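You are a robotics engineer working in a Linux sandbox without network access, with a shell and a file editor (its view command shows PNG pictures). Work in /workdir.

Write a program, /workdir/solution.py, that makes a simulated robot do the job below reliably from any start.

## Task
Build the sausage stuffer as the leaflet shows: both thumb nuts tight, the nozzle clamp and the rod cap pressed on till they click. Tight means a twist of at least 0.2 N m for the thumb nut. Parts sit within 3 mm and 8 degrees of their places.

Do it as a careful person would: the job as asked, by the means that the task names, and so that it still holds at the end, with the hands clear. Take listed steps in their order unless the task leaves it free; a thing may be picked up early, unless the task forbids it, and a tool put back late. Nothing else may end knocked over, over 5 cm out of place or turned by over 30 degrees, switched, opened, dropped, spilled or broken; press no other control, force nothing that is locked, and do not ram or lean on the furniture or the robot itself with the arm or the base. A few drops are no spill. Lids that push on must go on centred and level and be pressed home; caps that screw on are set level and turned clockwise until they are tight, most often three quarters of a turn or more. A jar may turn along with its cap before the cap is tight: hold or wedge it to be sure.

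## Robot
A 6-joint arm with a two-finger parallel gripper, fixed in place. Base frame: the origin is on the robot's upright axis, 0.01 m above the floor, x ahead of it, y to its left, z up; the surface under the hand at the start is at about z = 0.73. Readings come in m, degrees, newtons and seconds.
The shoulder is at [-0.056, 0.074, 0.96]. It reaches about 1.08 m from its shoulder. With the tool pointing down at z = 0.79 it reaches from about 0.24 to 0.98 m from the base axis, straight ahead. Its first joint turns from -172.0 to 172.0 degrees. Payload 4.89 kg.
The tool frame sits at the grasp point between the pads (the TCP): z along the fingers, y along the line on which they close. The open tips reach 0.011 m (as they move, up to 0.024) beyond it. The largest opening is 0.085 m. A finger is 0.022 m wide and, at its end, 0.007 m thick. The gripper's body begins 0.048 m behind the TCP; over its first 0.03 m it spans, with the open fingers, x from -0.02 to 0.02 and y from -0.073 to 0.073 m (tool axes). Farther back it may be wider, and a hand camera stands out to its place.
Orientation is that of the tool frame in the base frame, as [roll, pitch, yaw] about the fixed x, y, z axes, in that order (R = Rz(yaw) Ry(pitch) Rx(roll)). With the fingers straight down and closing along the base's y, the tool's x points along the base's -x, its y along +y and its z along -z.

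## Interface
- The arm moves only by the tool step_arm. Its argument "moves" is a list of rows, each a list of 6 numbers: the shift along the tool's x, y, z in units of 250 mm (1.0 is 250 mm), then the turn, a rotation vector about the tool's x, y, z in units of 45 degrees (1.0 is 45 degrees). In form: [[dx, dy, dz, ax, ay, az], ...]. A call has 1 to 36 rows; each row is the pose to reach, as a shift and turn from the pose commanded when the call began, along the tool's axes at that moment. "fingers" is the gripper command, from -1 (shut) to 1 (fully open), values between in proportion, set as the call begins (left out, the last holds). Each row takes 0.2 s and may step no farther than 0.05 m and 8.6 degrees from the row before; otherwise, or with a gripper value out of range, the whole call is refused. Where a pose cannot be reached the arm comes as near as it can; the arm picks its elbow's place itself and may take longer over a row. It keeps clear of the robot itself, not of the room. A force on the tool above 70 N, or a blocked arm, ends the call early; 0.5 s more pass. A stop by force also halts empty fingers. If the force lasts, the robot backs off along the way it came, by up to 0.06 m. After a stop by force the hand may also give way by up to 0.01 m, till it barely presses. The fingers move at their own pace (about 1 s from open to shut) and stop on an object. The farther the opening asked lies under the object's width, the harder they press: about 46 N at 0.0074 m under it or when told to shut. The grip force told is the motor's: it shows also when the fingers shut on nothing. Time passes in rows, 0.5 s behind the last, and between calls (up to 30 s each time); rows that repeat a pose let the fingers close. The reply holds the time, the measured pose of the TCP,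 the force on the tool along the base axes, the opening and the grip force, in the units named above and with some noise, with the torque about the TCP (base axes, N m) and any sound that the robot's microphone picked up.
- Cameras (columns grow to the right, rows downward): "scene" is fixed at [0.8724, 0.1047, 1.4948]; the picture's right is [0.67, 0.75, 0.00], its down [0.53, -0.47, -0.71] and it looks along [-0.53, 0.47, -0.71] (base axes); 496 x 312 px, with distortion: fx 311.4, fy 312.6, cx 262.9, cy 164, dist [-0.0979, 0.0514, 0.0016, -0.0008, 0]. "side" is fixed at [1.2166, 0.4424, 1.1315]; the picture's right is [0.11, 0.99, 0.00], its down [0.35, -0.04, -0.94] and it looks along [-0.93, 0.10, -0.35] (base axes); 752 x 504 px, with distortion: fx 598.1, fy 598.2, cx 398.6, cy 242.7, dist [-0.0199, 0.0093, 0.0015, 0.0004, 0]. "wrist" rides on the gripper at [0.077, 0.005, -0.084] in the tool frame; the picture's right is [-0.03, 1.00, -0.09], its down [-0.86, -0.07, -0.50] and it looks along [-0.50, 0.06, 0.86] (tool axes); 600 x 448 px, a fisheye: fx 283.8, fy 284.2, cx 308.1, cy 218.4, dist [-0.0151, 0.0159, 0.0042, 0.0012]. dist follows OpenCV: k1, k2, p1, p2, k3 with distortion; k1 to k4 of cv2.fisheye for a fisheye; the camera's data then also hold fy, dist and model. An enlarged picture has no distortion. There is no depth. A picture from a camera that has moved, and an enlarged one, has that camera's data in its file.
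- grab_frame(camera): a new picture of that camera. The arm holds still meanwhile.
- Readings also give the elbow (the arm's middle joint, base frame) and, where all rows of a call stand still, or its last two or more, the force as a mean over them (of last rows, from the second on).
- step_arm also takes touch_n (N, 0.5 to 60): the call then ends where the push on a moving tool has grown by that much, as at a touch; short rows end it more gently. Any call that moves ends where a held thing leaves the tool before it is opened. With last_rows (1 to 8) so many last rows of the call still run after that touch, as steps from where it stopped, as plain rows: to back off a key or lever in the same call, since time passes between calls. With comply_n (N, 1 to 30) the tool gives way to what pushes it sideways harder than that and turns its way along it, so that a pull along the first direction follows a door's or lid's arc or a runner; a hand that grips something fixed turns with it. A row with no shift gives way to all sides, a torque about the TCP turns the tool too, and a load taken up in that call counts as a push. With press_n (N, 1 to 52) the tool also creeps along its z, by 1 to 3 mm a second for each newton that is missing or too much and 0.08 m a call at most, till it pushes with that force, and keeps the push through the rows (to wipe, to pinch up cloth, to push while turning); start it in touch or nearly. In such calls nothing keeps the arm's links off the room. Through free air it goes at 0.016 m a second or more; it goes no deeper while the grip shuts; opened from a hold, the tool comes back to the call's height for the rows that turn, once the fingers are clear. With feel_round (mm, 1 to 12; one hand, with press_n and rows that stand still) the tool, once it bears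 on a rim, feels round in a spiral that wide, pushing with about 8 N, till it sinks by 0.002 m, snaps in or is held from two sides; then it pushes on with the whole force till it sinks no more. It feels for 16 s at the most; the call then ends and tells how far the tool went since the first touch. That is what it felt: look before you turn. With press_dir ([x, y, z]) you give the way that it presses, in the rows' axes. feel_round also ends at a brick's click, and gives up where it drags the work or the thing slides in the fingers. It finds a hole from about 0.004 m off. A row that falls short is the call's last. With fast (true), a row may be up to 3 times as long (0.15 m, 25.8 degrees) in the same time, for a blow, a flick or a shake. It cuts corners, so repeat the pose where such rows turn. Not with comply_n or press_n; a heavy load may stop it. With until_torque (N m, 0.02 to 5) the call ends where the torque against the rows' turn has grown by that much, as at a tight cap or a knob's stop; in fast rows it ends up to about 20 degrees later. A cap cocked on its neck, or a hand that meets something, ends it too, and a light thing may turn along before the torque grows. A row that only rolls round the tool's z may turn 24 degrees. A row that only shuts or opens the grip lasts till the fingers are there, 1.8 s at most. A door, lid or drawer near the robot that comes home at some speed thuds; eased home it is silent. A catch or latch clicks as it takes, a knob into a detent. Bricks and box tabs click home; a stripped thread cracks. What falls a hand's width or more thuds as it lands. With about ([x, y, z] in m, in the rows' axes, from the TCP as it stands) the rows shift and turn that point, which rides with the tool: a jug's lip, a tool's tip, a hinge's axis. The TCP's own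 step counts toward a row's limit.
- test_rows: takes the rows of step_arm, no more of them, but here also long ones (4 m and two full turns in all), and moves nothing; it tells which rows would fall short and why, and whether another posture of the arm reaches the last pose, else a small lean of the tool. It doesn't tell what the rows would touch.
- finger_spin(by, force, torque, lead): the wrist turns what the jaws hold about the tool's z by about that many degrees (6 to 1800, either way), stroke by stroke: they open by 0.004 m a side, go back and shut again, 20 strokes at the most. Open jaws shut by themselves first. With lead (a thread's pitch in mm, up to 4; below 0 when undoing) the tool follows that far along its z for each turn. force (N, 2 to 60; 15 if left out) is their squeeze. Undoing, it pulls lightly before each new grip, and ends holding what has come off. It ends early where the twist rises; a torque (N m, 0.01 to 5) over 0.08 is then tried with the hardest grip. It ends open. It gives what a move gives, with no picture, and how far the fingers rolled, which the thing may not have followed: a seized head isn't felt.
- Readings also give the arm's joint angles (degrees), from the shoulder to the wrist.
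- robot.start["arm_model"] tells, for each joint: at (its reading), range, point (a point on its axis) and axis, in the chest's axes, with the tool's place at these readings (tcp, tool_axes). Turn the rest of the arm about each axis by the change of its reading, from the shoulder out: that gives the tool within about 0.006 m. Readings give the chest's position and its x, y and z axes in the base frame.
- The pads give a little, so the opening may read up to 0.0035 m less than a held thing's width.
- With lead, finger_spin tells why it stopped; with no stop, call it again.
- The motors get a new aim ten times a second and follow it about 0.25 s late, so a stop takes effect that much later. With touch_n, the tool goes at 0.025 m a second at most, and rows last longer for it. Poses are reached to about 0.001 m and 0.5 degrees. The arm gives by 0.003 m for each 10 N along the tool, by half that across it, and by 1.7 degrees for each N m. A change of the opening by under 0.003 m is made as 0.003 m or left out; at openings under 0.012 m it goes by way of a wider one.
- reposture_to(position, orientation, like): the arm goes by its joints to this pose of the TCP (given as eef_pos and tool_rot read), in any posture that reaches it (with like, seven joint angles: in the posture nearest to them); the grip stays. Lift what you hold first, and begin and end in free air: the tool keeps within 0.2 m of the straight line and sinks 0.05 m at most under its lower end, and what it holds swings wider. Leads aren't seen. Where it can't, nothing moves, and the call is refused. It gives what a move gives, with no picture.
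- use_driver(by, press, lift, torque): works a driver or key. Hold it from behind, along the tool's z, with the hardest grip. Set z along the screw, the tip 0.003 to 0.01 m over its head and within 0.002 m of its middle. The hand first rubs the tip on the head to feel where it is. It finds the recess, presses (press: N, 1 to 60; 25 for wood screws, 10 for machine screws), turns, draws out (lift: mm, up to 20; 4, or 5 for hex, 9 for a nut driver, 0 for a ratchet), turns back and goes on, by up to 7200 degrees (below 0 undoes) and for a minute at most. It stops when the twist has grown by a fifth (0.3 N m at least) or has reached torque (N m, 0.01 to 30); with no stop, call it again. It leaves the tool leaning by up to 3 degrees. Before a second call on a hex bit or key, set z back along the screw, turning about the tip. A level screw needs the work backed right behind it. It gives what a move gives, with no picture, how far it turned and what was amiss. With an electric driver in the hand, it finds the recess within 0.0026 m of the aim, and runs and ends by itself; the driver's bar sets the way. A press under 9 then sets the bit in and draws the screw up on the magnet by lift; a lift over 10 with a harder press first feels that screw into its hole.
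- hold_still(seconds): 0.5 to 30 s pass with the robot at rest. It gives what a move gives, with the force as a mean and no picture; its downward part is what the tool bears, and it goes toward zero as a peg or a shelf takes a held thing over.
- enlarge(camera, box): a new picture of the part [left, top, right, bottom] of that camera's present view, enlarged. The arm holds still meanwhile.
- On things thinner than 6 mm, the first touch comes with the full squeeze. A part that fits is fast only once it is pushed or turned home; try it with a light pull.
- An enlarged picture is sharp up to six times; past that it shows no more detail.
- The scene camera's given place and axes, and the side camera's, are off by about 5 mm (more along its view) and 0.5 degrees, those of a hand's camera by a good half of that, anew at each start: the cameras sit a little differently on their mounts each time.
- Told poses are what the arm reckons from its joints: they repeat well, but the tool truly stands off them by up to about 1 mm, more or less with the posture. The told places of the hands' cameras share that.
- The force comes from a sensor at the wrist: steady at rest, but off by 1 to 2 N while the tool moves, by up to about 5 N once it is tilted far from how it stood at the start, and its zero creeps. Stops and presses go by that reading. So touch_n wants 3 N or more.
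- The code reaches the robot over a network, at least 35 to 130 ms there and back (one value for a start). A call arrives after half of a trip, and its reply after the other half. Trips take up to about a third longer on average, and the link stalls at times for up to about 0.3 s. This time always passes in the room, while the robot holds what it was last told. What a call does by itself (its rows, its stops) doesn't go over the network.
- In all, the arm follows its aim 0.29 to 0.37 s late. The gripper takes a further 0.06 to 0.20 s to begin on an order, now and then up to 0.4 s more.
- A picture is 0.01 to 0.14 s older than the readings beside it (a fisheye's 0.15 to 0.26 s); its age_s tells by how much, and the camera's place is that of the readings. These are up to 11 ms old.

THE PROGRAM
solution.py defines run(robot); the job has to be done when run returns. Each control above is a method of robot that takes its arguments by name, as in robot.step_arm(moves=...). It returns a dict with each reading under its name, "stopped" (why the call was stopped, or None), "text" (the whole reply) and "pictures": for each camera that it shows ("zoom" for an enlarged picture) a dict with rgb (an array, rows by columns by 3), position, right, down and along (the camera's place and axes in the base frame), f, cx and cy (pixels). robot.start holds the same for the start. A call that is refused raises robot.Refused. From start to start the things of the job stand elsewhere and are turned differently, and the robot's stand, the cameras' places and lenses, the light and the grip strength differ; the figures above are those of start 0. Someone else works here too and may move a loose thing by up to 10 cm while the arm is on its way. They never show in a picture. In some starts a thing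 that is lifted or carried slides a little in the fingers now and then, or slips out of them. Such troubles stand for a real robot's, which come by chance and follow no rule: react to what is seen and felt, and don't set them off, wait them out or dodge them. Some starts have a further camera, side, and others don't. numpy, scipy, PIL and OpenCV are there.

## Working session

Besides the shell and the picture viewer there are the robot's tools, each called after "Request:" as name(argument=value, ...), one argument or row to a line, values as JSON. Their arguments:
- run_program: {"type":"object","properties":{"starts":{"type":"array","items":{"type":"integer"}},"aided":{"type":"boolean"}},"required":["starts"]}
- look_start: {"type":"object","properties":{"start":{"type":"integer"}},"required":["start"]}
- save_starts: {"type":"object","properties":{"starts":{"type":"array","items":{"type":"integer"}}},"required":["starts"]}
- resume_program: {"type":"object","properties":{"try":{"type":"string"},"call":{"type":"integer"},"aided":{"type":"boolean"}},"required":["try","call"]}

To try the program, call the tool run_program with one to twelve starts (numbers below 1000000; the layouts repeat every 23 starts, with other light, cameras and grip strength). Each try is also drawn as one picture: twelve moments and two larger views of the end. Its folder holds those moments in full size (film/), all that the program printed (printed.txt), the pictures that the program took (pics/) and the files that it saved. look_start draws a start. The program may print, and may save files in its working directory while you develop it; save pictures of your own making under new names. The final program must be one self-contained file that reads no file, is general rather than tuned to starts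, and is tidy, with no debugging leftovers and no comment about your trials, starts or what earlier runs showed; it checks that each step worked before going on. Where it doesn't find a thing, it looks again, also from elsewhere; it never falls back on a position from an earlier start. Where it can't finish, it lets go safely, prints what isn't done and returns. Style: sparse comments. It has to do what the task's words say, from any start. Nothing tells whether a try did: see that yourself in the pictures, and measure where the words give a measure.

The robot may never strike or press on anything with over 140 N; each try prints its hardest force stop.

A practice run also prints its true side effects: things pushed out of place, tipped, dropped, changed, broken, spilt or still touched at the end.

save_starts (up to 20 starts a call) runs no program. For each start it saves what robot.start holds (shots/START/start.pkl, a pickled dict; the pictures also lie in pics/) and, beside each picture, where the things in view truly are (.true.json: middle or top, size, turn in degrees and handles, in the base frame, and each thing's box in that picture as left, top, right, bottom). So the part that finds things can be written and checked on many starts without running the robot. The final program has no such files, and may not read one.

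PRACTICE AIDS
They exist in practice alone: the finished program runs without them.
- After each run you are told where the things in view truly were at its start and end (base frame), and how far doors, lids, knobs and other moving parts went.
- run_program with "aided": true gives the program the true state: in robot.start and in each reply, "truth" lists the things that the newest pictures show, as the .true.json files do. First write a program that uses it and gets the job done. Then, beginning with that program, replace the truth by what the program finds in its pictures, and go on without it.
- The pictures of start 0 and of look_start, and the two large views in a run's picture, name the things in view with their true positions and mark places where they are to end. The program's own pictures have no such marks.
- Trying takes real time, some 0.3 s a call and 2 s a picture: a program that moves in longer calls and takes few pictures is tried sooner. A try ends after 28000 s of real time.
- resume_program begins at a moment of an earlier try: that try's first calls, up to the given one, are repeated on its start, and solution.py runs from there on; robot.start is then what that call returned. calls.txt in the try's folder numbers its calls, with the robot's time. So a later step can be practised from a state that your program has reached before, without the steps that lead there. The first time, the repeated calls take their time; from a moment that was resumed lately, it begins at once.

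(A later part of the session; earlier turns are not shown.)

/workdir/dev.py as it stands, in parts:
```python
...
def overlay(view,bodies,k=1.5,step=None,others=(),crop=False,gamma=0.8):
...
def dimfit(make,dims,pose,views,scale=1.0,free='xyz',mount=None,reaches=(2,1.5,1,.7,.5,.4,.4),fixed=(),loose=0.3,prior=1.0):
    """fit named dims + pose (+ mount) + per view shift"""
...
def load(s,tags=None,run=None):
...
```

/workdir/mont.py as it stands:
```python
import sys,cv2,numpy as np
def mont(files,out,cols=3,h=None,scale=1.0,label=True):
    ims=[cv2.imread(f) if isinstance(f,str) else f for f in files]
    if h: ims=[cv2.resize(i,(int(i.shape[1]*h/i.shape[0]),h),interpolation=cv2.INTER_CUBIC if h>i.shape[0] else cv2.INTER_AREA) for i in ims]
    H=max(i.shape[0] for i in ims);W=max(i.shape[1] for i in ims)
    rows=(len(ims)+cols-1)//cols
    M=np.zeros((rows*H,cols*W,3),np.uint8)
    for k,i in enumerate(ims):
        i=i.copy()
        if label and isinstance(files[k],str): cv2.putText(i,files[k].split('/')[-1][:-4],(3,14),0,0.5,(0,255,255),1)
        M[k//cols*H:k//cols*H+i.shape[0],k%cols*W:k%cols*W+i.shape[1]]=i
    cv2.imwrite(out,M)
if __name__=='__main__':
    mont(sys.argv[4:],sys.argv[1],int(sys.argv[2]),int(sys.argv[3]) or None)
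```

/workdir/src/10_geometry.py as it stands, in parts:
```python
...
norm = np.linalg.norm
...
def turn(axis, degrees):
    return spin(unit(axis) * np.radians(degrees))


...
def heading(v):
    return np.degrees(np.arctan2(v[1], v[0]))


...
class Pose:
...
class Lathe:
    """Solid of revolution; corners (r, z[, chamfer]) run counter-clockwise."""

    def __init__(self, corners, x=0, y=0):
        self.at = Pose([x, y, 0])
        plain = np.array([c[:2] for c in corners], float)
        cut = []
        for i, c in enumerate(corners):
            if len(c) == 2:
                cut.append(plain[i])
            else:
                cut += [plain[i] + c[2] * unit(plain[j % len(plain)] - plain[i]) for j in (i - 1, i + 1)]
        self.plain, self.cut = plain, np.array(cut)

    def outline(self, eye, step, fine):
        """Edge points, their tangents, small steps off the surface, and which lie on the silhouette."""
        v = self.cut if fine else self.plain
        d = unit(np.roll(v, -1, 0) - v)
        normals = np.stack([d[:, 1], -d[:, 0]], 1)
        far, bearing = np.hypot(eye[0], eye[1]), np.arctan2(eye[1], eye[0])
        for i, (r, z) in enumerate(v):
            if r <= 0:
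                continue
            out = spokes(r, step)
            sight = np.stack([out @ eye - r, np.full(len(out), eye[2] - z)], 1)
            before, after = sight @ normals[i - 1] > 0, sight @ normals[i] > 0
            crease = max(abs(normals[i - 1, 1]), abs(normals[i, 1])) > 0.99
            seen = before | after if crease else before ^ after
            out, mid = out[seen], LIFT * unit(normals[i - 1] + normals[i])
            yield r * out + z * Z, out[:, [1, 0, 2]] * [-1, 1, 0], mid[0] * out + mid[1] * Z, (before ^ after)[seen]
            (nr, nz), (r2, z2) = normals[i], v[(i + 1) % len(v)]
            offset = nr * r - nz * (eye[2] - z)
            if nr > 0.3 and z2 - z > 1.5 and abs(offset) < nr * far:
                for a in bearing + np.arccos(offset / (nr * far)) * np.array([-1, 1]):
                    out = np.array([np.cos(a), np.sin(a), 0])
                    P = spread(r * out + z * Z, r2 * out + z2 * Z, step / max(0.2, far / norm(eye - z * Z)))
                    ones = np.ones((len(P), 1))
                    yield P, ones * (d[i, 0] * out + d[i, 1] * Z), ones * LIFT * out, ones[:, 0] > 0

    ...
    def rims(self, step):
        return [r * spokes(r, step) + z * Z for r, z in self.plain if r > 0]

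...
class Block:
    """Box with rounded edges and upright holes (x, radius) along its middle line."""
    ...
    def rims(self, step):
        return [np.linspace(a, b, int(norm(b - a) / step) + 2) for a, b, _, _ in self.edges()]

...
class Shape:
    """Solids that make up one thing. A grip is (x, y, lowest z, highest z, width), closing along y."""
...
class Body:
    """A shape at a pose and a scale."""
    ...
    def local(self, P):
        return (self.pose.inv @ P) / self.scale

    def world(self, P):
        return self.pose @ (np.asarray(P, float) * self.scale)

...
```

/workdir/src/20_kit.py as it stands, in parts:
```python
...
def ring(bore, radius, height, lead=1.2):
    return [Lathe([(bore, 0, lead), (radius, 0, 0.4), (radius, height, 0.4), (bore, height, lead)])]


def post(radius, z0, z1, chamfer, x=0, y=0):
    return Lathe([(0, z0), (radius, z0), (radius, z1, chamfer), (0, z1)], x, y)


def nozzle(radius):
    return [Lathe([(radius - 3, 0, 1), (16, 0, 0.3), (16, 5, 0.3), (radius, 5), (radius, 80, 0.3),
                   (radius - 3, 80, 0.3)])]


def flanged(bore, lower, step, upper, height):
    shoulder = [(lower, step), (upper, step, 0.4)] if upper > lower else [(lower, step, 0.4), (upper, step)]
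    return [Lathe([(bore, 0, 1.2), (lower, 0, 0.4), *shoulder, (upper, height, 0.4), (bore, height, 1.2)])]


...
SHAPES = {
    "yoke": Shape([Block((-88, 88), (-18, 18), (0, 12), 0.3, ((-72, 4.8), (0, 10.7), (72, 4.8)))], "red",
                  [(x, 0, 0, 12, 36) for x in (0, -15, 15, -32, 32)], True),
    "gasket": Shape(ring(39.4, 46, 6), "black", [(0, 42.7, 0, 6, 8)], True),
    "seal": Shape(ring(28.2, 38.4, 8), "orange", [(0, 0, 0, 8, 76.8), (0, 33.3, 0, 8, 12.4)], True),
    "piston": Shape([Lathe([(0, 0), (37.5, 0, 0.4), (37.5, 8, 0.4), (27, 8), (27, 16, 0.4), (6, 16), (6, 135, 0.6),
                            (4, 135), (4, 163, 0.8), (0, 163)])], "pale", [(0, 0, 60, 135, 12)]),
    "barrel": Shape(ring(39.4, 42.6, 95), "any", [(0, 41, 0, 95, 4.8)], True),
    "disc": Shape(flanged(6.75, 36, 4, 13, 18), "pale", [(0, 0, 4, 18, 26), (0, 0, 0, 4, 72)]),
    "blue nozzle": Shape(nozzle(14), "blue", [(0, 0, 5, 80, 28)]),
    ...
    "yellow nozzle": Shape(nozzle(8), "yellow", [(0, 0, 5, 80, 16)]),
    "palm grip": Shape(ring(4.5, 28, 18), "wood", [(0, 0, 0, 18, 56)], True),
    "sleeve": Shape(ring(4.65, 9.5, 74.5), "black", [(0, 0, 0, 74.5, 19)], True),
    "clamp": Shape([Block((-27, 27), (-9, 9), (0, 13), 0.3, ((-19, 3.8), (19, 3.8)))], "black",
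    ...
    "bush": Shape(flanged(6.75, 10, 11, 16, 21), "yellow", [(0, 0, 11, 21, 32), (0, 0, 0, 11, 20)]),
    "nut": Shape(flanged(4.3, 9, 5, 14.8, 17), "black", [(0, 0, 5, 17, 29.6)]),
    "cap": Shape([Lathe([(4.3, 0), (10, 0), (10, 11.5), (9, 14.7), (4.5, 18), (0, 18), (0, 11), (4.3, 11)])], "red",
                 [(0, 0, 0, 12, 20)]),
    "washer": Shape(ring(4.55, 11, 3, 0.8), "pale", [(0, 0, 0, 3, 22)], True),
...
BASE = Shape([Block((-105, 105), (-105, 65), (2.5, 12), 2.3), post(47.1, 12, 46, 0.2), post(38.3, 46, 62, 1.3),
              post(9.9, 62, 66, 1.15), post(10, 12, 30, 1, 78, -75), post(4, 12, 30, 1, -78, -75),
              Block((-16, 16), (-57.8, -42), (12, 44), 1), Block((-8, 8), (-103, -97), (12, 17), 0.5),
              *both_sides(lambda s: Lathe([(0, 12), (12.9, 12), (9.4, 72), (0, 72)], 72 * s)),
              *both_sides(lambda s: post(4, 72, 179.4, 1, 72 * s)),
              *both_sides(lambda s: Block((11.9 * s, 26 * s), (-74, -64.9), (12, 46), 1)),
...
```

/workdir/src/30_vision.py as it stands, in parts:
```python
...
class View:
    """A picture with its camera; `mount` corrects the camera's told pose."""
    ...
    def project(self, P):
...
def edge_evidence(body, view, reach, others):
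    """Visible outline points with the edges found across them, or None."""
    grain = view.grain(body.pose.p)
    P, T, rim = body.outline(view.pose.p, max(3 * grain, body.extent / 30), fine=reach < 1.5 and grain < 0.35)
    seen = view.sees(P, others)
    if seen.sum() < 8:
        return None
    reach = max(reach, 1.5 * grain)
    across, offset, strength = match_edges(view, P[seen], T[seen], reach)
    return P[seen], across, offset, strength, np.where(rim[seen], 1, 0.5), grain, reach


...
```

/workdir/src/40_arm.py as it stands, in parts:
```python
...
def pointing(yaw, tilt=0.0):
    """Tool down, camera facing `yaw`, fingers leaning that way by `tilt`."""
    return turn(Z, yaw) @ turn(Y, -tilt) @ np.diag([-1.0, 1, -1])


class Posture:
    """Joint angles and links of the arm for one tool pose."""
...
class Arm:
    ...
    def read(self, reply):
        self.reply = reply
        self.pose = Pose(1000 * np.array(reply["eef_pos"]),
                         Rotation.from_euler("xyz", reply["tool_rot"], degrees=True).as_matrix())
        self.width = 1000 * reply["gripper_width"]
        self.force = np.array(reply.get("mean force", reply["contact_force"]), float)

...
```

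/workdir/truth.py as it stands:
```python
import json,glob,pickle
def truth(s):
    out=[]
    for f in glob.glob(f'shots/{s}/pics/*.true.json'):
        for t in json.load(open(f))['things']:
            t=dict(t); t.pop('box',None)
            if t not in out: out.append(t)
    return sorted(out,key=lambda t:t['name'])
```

View /workdir/v/a.png

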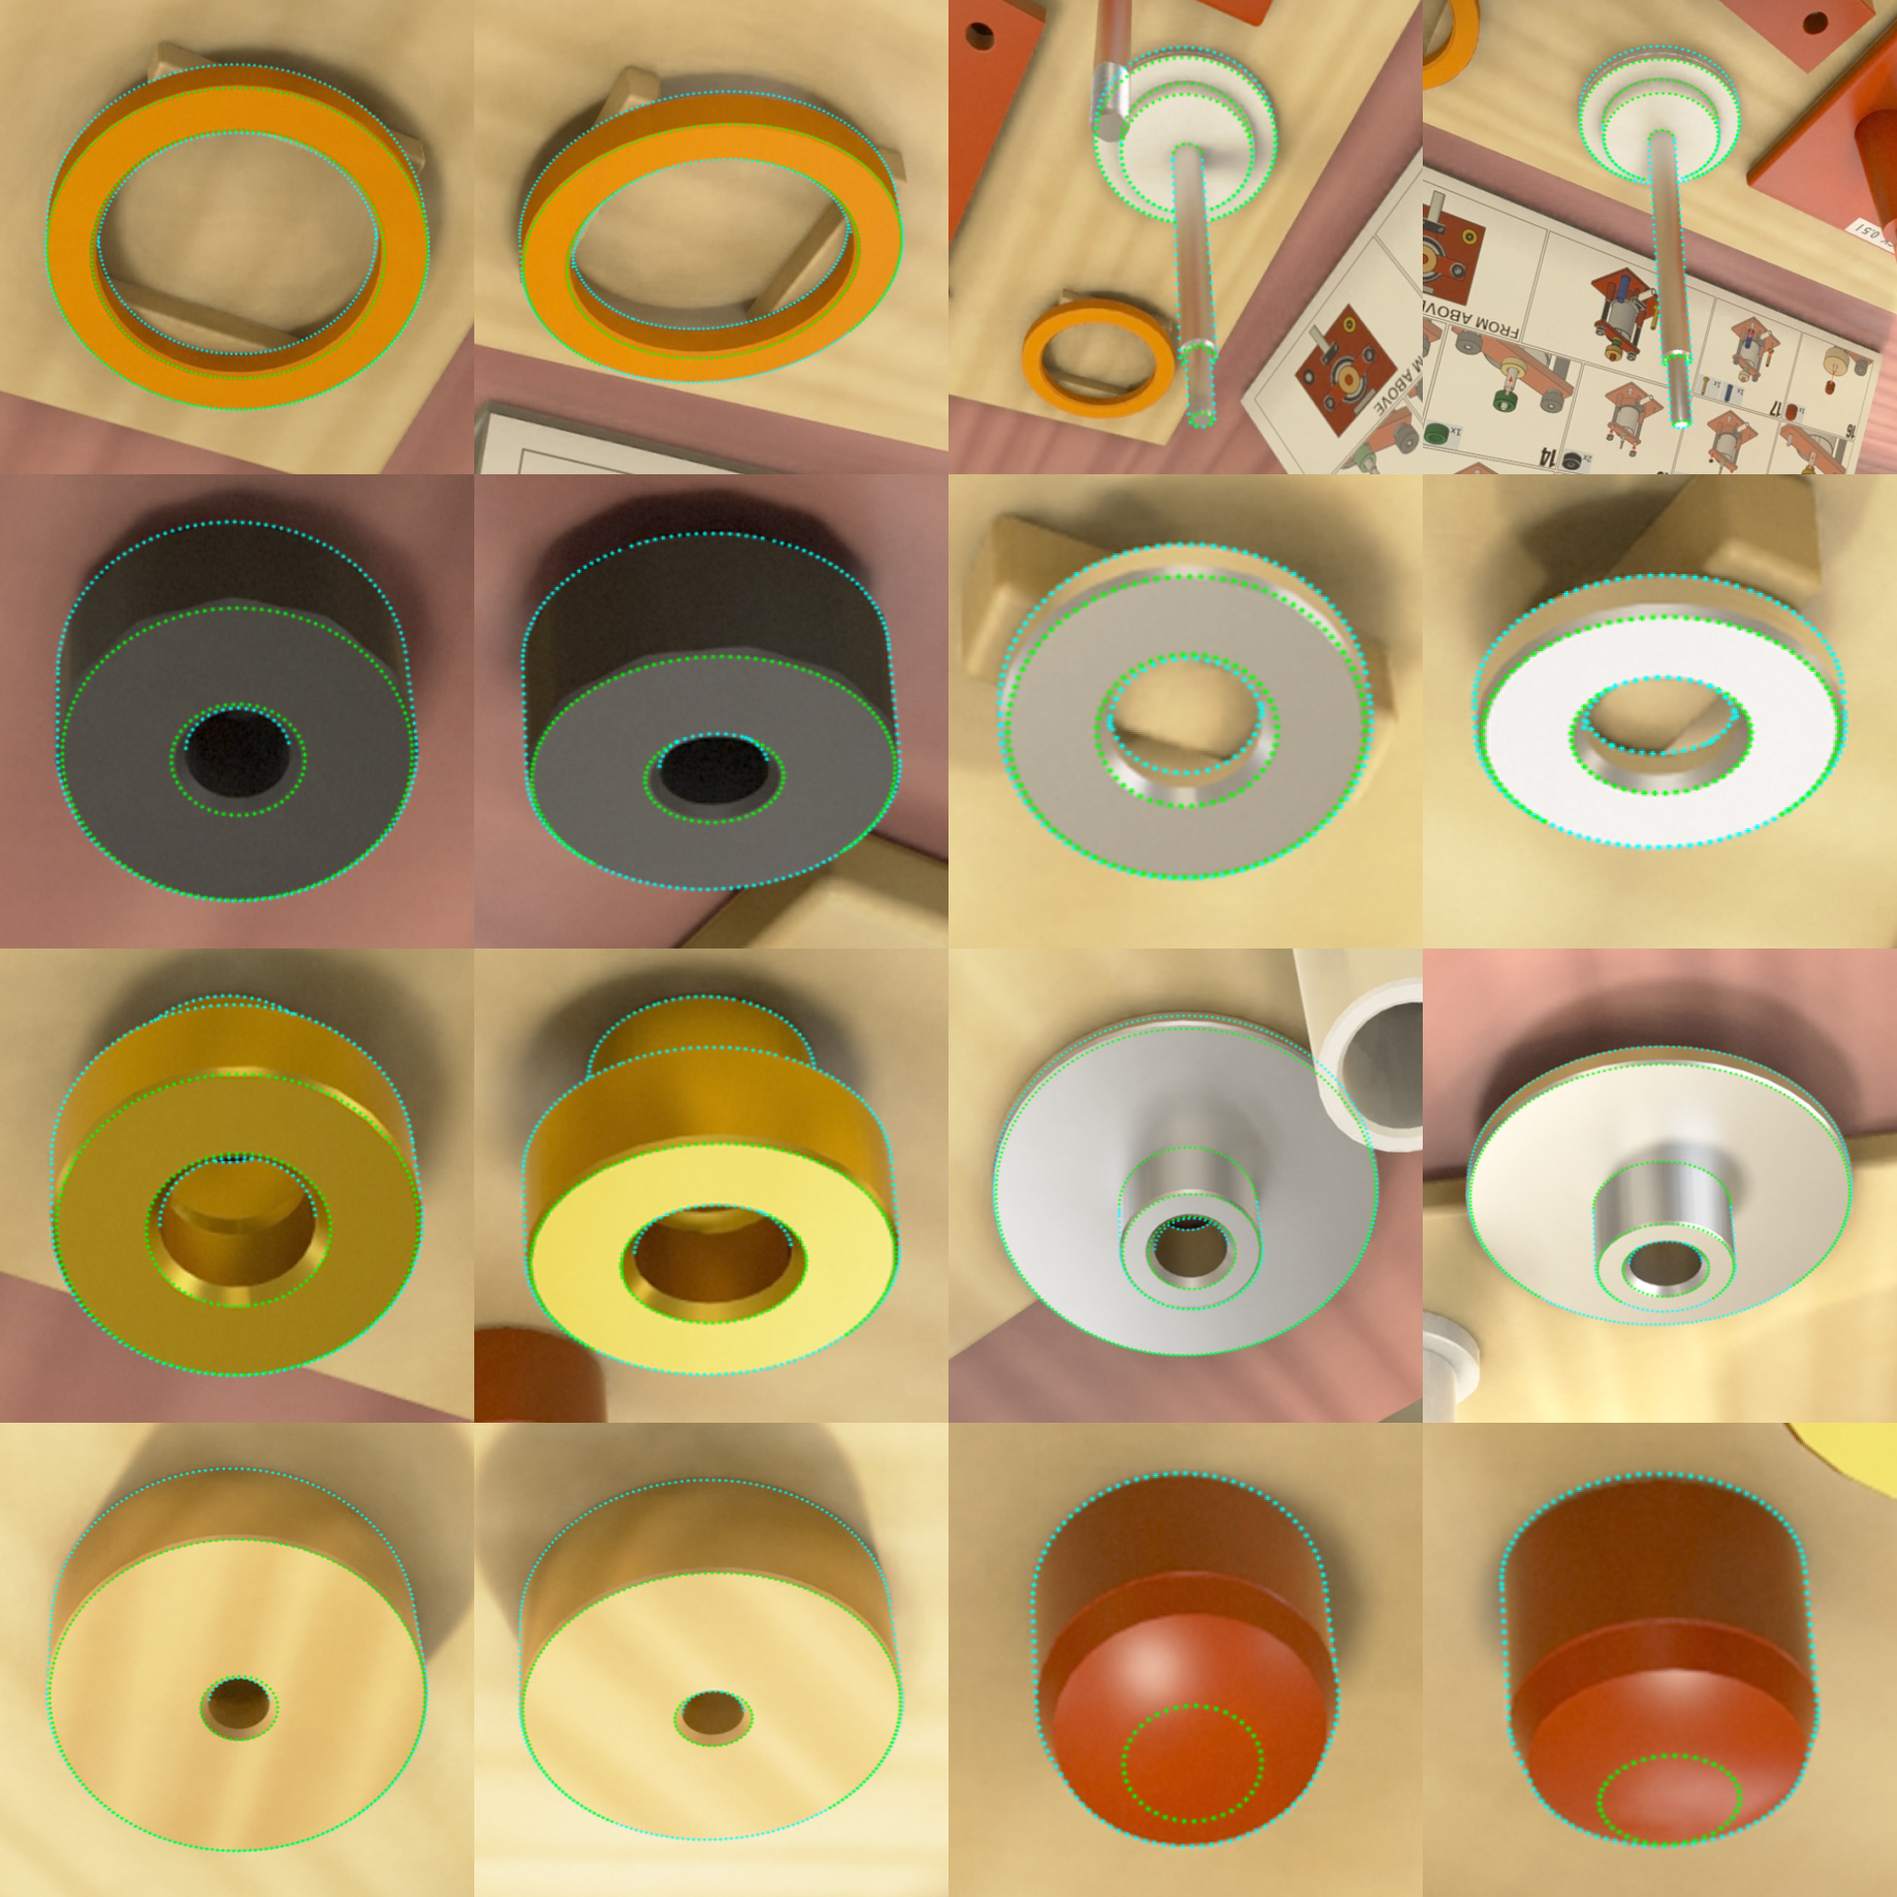

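```bash
cd /workdir && python3 - <<'EOF'
s=open('src/10_geometry.py').read()
s=s.replace("""            crease = max(abs(normals[i - 1, 1]), abs(normals[i, 1])) > 0.99
            seen = before | after if crease else before ^ after
""","""            seen = before ^ after if abs(z - self.soft) < 0.01 else before | after
""")
s=s.replace('''    """Solid of revolution; corners (r, z[, chamfer]) run counter-clockwise."""

    def __init__(self, corners, x=0, y=0):
        self.at = Pose([x, y, 0])
''','''    """Solid of revolution; corners (r, z[, chamfer]) run counter-clockwise. At z = soft it has no crease."""

    def __init__(self, corners, x=0, y=0, soft=np.inf):
        self.at, self.soft = Pose([x, y, 0]), soft
''')
s=s.replace("            if len(c) == 2:\n","            if not any(c[2:]):\n")
open('src/10_geometry.py','w').write(s)
s=open('src/20_kit.py').read()
s=s.replace("(0, z1)], x, y)","(0, z1)], x, y, z1 - chamfer)")
open('src/20_kit.py','w').write(s)
EOF
cat > m_parts.py <<'EOF'
from dev import *
D=pickle.load(open('views0.pkl','rb')); mount=Pose(*pickle.load(open('cal0.pkl','rb'))[1]); parts=pickle.load(open('parts0.pkl','rb'))
def ring(ri,ro,h,ci=0,co=0): return [Lathe([(ri,0,ci),(ro,0,co),(ro,h,co),(ri,h,ci)])]
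def noz(ri,ro,h,rf,hf,c,ci): return [Lathe([(ri,0,c),(rf,0,c),(rf,hf,c),(ro,hf),(ro,h,c),(ri,h,ci)])]
M=dict(
gasket=(ring,dict(ri=39.4,ro=46,h=6)),
barrel=(ring,dict(ri=39.4,ro=42.6,h=95,ci=.9,co=.4)),
disc=(lambda ri,ro,h,rh,hh,ci,co:[Lathe([(ri,0,ci),(ro,0,co),(ro,h,co),(rh,h),(rh,hh,co),(ri,hh,ci)])],dict(ri=6.75,ro=36.3,h=4,rh=13,hh=18,ci=1.2,co=.4)),
white=(noz,dict(ri=8,ro=11,h=80,rf=16,hf=5,c=.4,ci=.9)),
blue=(noz,dict(ri=11,ro=14,h=80,rf=16,hf=5,c=.4,ci=.9)),
yellow=(noz,dict(ri=5,ro=8,h=80,rf=16,hf=5,c=.4,ci=.9)),
palm=(ring,dict(ri=4.6,ro=28,h=18,ci=1.2,co=.4)),
buffer=(ring,dict(ri=6.8,ro=14,h=14,ci=1.2,co=.4)),
washer=(ring,dict(ri=4.55,ro=11,h=3,ci=.8,co=.4)),
sleeve=(ring,dict(ri=4.65,ro=9.5,h=74.5,ci=1.2,co=.4)),
seal=(ring,dict(ri=28.3,ro=38.3,h=8)),
bush=(lambda ri,ro,h,rs,hs,ci,co:[Lathe([(ri,0,ci),(rs,0,co),(rs,hs),(ro,hs,co),(ro,h,co),(ri,h,ci)])],dict(ri=6.75,ro=16,h=21,rs=10,hs=11,ci=1.2,co=.4)),
cap=(lambda ro,h,rt,ht,r2,h2:[Lathe([(4,0),(ro,0),(ro,h),(rt,ht),(r2,h2),(0,h2)],soft=h2)],dict(ro=10,h=12,rt=9,ht=15,r2=4.5,h2=18)),
nut=(lambda ri,ro,h,rs,hs,ci:[Lathe([(ri,0,ci),(rs,0),(rs,hs),(ro,hs),(ro,h),(ri,h,ci)])],dict(ri=4.3,ro=14.7,h=17,rs=9,hs=5,ci=1.2)),
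piston=(lambda ro,h,r2,h2,r3,h3,r4,h4,c:[Lathe([(0,0),(ro,0,c),(ro,h,c),(r2,h),(r2,h2,c),(r3,h2),(r3,h3,1),(r4,h3),(r4,h4,1),(0,h4)])],dict(ro=37.5,h=8,r2=27,h2=16,r3=6,h3=135,r4=4,h4=163,c=.5)),
yoke=(lambda l,w,h,x,r,rc:[Block((-l,l),(-w,w),(0,h),0.3,((-x,r),(0,rc),(x,r)))],dict(l=88,w=18,h=12,x=72,r=4.8,rc=10.7)),
clamp=(lambda l,w,h,x,r:[Block((-l,l),(-w,w),(0,h),0.3,((-x,r),(x,r)))],dict(l=27,w=9,h=13,x=19,r=3.8)),
)
ims=[]
for n in sys.argv[1:] or M:
    make,dims=M[n]; V=[View(d['cam'],mount) for d in D if d['tag']==n and d['cam'] is not None]
    if n=='gasket': V=V[:2]
    b=min([Body(SHAPES[k],Pose(p,R),.948) for k,p,R in parts if k.startswith(n)],key=lambda b:norm(V[0].project(b.middle)-300))
    pose=Pose(b.pose.p,turn(Z,heading(b.pose.R[:,0]))); fr='xyz' if b.shape.round else 'xyzc'
    _,pose,_,_,_=dimfit(make,dims,pose,V,.948,fixed=tuple(dims),free=fr,reaches=(3,2,1.5,1),loose=.5)
    dims,pose,_,sh,rms=dimfit(make,dims,pose,V,.948,free=fr,reaches=(1.5,1,1,.7,.5,.5,.4,.4),loose=.5,prior=.7)
    print(n,dims,pose.p,round(rms,2),abs(sh).max().round(2))
    if n in('gasket','barrel','white','yellow','buffer','sleeve','yoke','clamp'): ims+=[overlay(V[i],[Body(Shape(make(**dims)),pose+sh[i],.948)],crop=480,k=1,gamma=.6) for i in(len(V)-1,)]
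mont(ims,'v/a.png',4)
EOF
python3 m_parts.py
```

```text
gasket {'ri': 39.42, 'ro': 46.14, 'h': 4.1} [197.6  691.7  747.68] 0.08 0.06
barrel {'ri': 39.34, 'ro': 42.54, 'h': 95.07, 'ci': 1.29, 'co': 0.46} [ 85.17 700.72 739.72] 0.07 0.17
disc {'ri': 6.75, 'ro': 36.4, 'h': 4.03, 'rh': 12.97, 'hh': 18.14, 'ci': 1.51, 'co': 0.45} [ 48.44 563.07 739.29] 0.09 0.62
white {'ri': 7.97, 'ro': 10.98, 'h': 79.17, 'rf': 15.96, 'hf': 5.06, 'c': 0.02, 'ci': 0.31} [ 92.68 507.68 739.95] 0.06 0.3
blue {'ri': 11.01, 'ro': 13.97, 'h': 79.68, 'rf': 16.02, 'hf': 5.07, 'c': 0.03, 'ci': 0.68} [ 64.45 444.73 738.97] 0.07 0.34
yellow {'ri': 5.0, 'ro': 7.98, 'h': 79.64, 'rf': 16.0, 'hf': 5.0, 'c': 0.02, 'ci': 0.69} [160.07 425.63 730.6 ] 0.06 0.3
palm {'ri': 4.54, 'ro': 28.07, 'h': 18.81, 'ci': 1.21, 'co': 0.52} [205.9  530.41 738.29] 0.05 0.37
buffer {'ri': 6.75, 'ro': 13.98, 'h': 14.14, 'ci': 1.18, 'co': 0.53} [267.51 457.71 739.24] 0.05 0.26
washer {'ri': 4.55, 'ro': 10.86, 'h': 2.01, 'ci': 0.1, 'co': 0.02} [513.8  507.68 747.55] 0.11 0.98
sleeve {'ri': 4.62, 'ro': 9.48, 'h': 74.73, 'ci': 1.15, 'co': 0.22} [630.13 522.36 739.91] 0.06 0.21
seal {'ri': 28.94, 'ro': 38.48, 'h': 6.66} [640.52 729.71 747.95] 0.09 0.39
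bush {'ri': 6.75, 'ro': 15.98, 'h': 21.06, 'rs': 10.01, 'hs': 10.99, 'ci': 1.21, 'co': 0.51} [690.86 528.77 739.49] 0.04 0.24
cap {'ro': 9.98, 'h': 11.51, 'rt': 8.98, 'ht': 14.73, 'r2': 4.5, 'h2': 18.0} [679.74 573.84 739.39] 0.05 0.24
nut {'ri': 4.36, 'ro': 14.77, 'h': 16.69, 'rs': 8.86, 'hs': 5.32, 'ci': 0.67} [743.   475.46 731.13] 0.09 0.12
piston {'ro': 37.62, 'h': 7.86, 'r2': 26.82, 'h2': 15.79, 'r3': 5.96, 'h3': 135.03, 'r4': 3.95, 'h4': 162.95, 'c': -0.02} [521.12 717.52 739.88] 0.08 0.19
yoke {'l': 88.0, 'w': 17.87, 'h': 12.12, 'x': 72.07, 'r': 4.86, 'rc': 10.67} [579.13 631.97 746.92] 0.09 0.48
clamp {'l': 26.93, 'w': 8.93, 'h': 12.93, 'x': 19.05, 'r': 3.82} [452.93 524.66 739.61] 0.06 0.49
```

View /workdir/v/a.png

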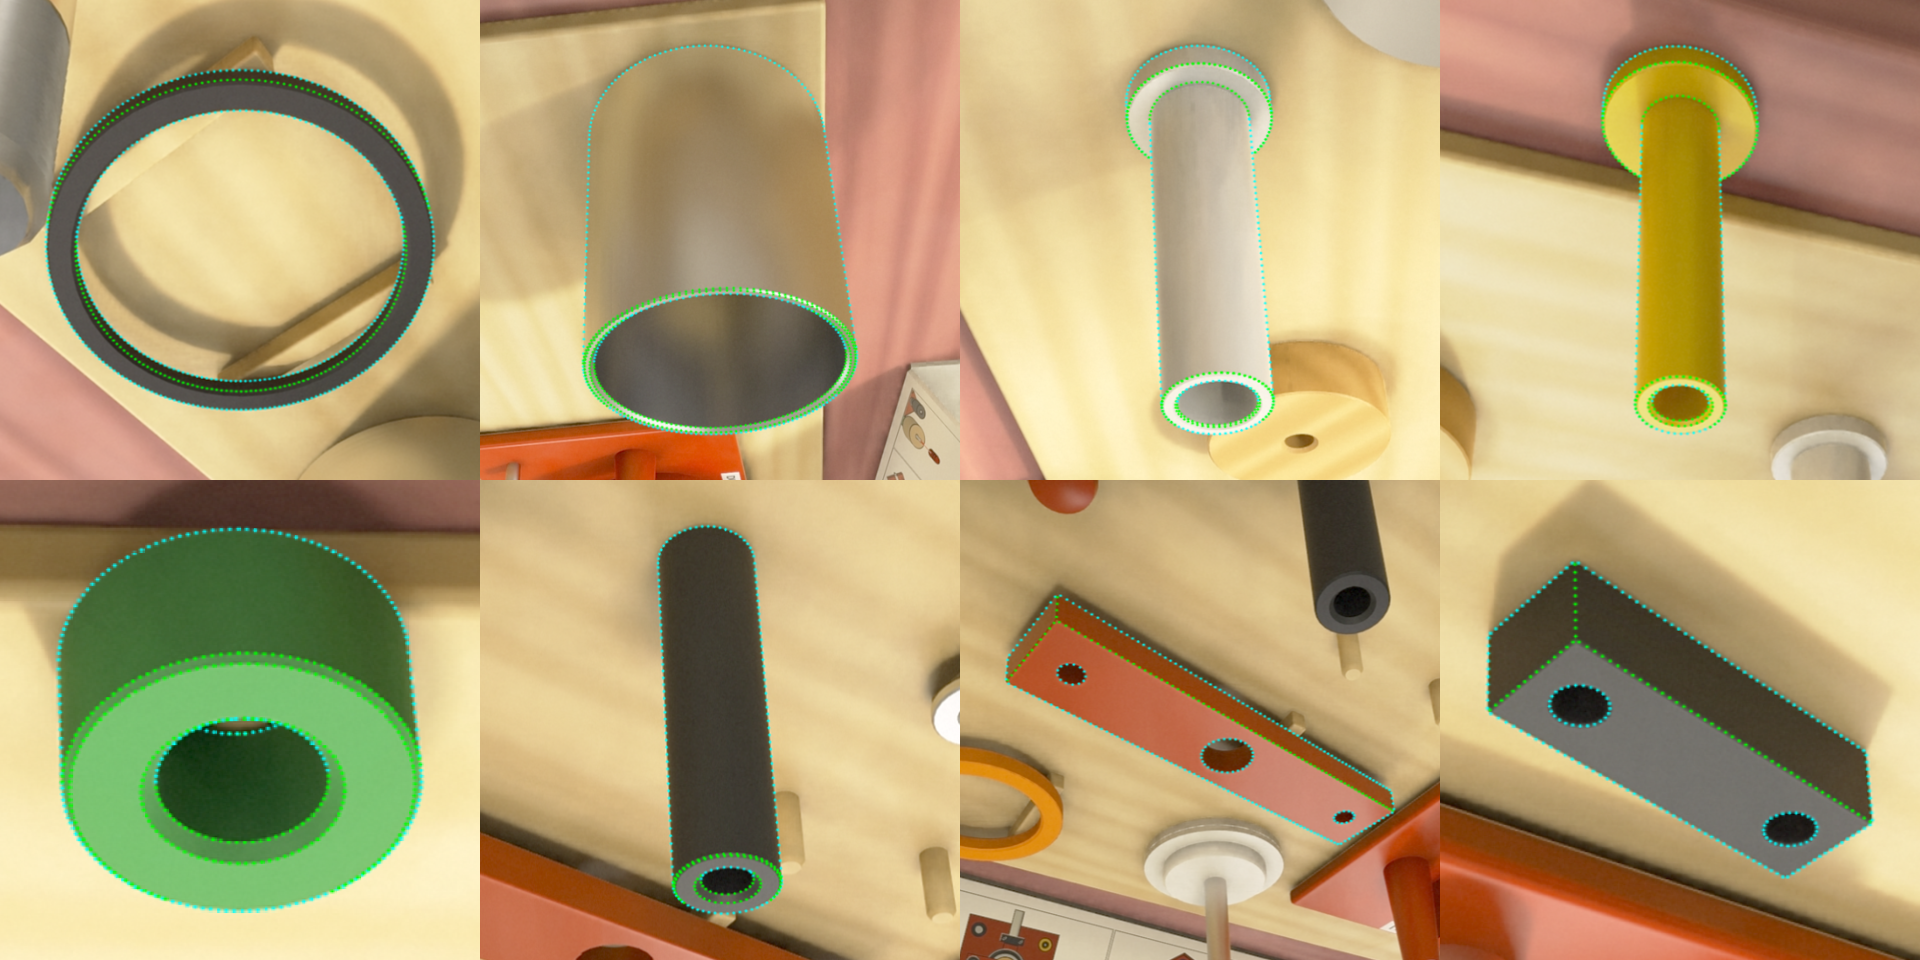

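```bash
cd /workdir && sed -i 's/gasket=(ring,dict(ri=39.4,ro=46,h=6))/gasket=(ring,dict(ri=39.1,ro=46.3,h=6,ci=1.2,co=.5))/; s/seal=(ring,dict(ri=28.3,ro=38.3,h=8))/seal=(ring,dict(ri=28.4,ro=38.5,h=8,ci=1.2,co=.5))/; s/washer=(ring,dict(ri=4.55,ro=11,h=3,ci=.8,co=.4))/washer=(ring,dict(ri=4.6,ro=11,h=3,ci=.9,co=.5))/; s/reaches=(3,2,1.5,1),loose=.5/reaches=(2,1.5,1,.7,.5,.4),loose=.5/; s/reaches=(1.5,1,1,.7,.5,.5,.4,.4)/reaches=(.6,.5,.5,.4,.4,.3,.3)/' m_parts.py && sed -i "s/if n in('gasket','barrel','white','yellow','buffer','sleeve','yoke','clamp'): //; s/crop=480/crop=640/; s/'v\/a.png',4/'v\/a.png',3/" m_parts.py && python3 m_parts.py gasket seal washer
```

```text
gasket {'ri': 39.36, 'ro': 46.05, 'h': 5.82, 'ci': 1.18, 'co': 0.39} [197.5  691.76 746.73] 0.07 0.21
seal {'ri': 28.71, 'ro': 38.41, 'h': 7.96, 'ci': 1.18, 'co': 0.44} [640.46 729.74 747.32] 0.04 0.17
washer {'ri': 4.54, 'ro': 10.99, 'h': 3.06, 'ci': 0.81, 'co': 0.52} [513.81 507.86 747.15] 0.04 0.27
```

```bash
cd /workdir && python3 - <<'EOF'
s=open('src/20_kit.py').read()
s=s.replace("(radius, 0, 0.4), (radius, height, 0.4)","(radius, 0, 0.5), (radius, height, 0.5)")
s=s.replace("""    return [Lathe([(radius - 3, 0, 1), (16, 0, 0.3), (16, 5, 0.3), (radius, 5), (radius, 80, 0.3),
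                   (radius - 3, 80, 0.3)])]""","""    return [Lathe([(radius - 3, 0, 0.7), (16, 0), (16, 5), (radius, 5), (radius, 79.7), (radius - 3, 79.7, 0.7)])]""")
s=s.replace("(upper, step, 0.4)","(upper, step, 0.5)").replace("(lower, step, 0.4)","(lower, step, 0.5)").replace("(lower, 0, 0.4)","(lower, 0, 0.5)").replace("(upper, height, 0.4)","(upper, height, 0.5)")
s=s.replace('ring(28.2, 38.4, 8), "orange", [(0, 0, 0, 8, 76.8), (0, 33.3, 0, 8, 12.4)]','ring(28.7, 38.4, 8), "orange", [(0, 33, 0, 8, 11)]')
s=s.replace("""(37.5, 0, 0.4), (37.5, 8, 0.4), (27, 8), (27, 16, 0.4), (6, 16), (6, 135, 0.6),
                            (4, 135), (4, 163, 0.8), (0, 163)])]""","""(37.6, 0), (37.6, 8), (28, 8), (28, 16, 1.2), (6, 16), (6, 135, 1), (4, 135),
                            (4, 163, 1), (0, 163)], soft=14.8)]""")
s=s.replace("flanged(6.75, 36, 4, 13, 18)","flanged(6.75, 36.4, 4, 13, 18)").replace("0, 4, 72)]","0, 4, 72.8)]")
s=s.replace("ring(4.5, 28, 18)","ring(4.55, 28, 18)").replace("ring(4.65, 9.5, 74.5)","ring(4.6, 9.5, 74.7)").replace("0, 74.5, 19)","0, 74.7, 19)")
s=s.replace('Shape(flanged(4.3, 9, 5, 14.8, 17), "black", [(0, 0, 5, 17, 29.6)])','Shape([Lathe([(4.35, 0, 0.8), (9, 0), (9, 5), (14.77, 5), (14.77, 17), (4.35, 17, 0.8)])], "black",\n                 [(0, 0, 5, 17, 29.5)])')
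s=s.replace("""(0, 18), (0, 11), (4.3, 11)])], "red",
                 [(0""","""(0, 18), (0, 11), (4.3, 11)], soft=18)],
                 "red", [(0""")
open('src/20_kit.py','w').write(s)
s=open('src/30_vision.py').read()
s=s.replace("fine=reach < 1.5 and grain < 0.35","fine=reach <= 1.5")
open('src/30_vision.py','w').write(s)
EOF
cat > t.py <<'EOF'
from dev import *
class R_: pass
ims=[]
for s in range(8):
    r=R_(); r.start=pickle.load(open(f'shots/{s}/start.pkl','rb')); arm=Arm(r)
    (p,R,sc),m=pickle.load(open(f'cal{s}.pkl','rb')); b=Body(BASE,Pose(p,R),sc)
    out=[]
    for q in ([72,0,172+15],[72,0,172+15+25],[0,0,221+20],[0,0,221+40]):
        P=b.world(q); o=Posture(arm,Pose(P,pointing(heading(P)))); out.append(round(o.bend))
    print(s,arm.origin,b.local(arm.origin),arm.hand_length,out)
    if s in (0,6,4,3):
      for cam in ('scene','side'):
        if cam not in r.start['pictures']: continue
        v=View(r.start['pictures'][cam]); k=900/v.size[0]; im=cv2.resize(v.rgb[...,::-1],None,fx=k,fy=k,interpolation=cv2.INTER_CUBIC)
        K=Body(Shape([Block((-250,340),(0,1),(0,330),at=Pose([0,138,-9],turn(X,-22))),Block((-600,-470),(30,400),(-9,130)),Block((-600,600),(330,331),(0,400))]),b.pose,sc)
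        for u in v.project(K.rims(8.0)): cv2.circle(im,tuple(int(a) for a in u*k),1,(0,255,0),-1)
        ims.append(im)
mont(ims[:6],'v/a.png',2)
EOF
python3 t.py
```

```text
0 [ 60.2   0.1 960.1] [-385.68 -658.29  233.13] 242.09804999999997 [68, 66, 73, 71]
1 [ 59.9  -0.1 960.1] [-525.56 -530.26  225.59] 242.07699999999997 [68, 66, 75, 73]
2 [ 59.8  -0.2 960. ] [-489.22 -516.65  227.26] 242.05236 [75, 73, 81, 79]
3 [ 59.9   0.  959.9] [-440.08 -620.67  209.71] 242.08912 [60, 58, 66, 64]
4 [ 59.9   0.1 959.9] [-441.14 -693.35  227.4 ] 242.03806 [51, 49, 58, 56]
5 [ 60.    0.1 960.1] [-470.59 -570.32  224.97] 242.10367999999997 [68, 66, 74, 72]
6 [ 60.    0.  960.1] [-529.56 -568.19  230.64] 241.99547999999996 [65, 63, 72, 71]
7 [ 60.2  -0.2 960. ] [-525.02 -624.31  219.34] 241.98502999999997 [43, 41, 53, 51]
```

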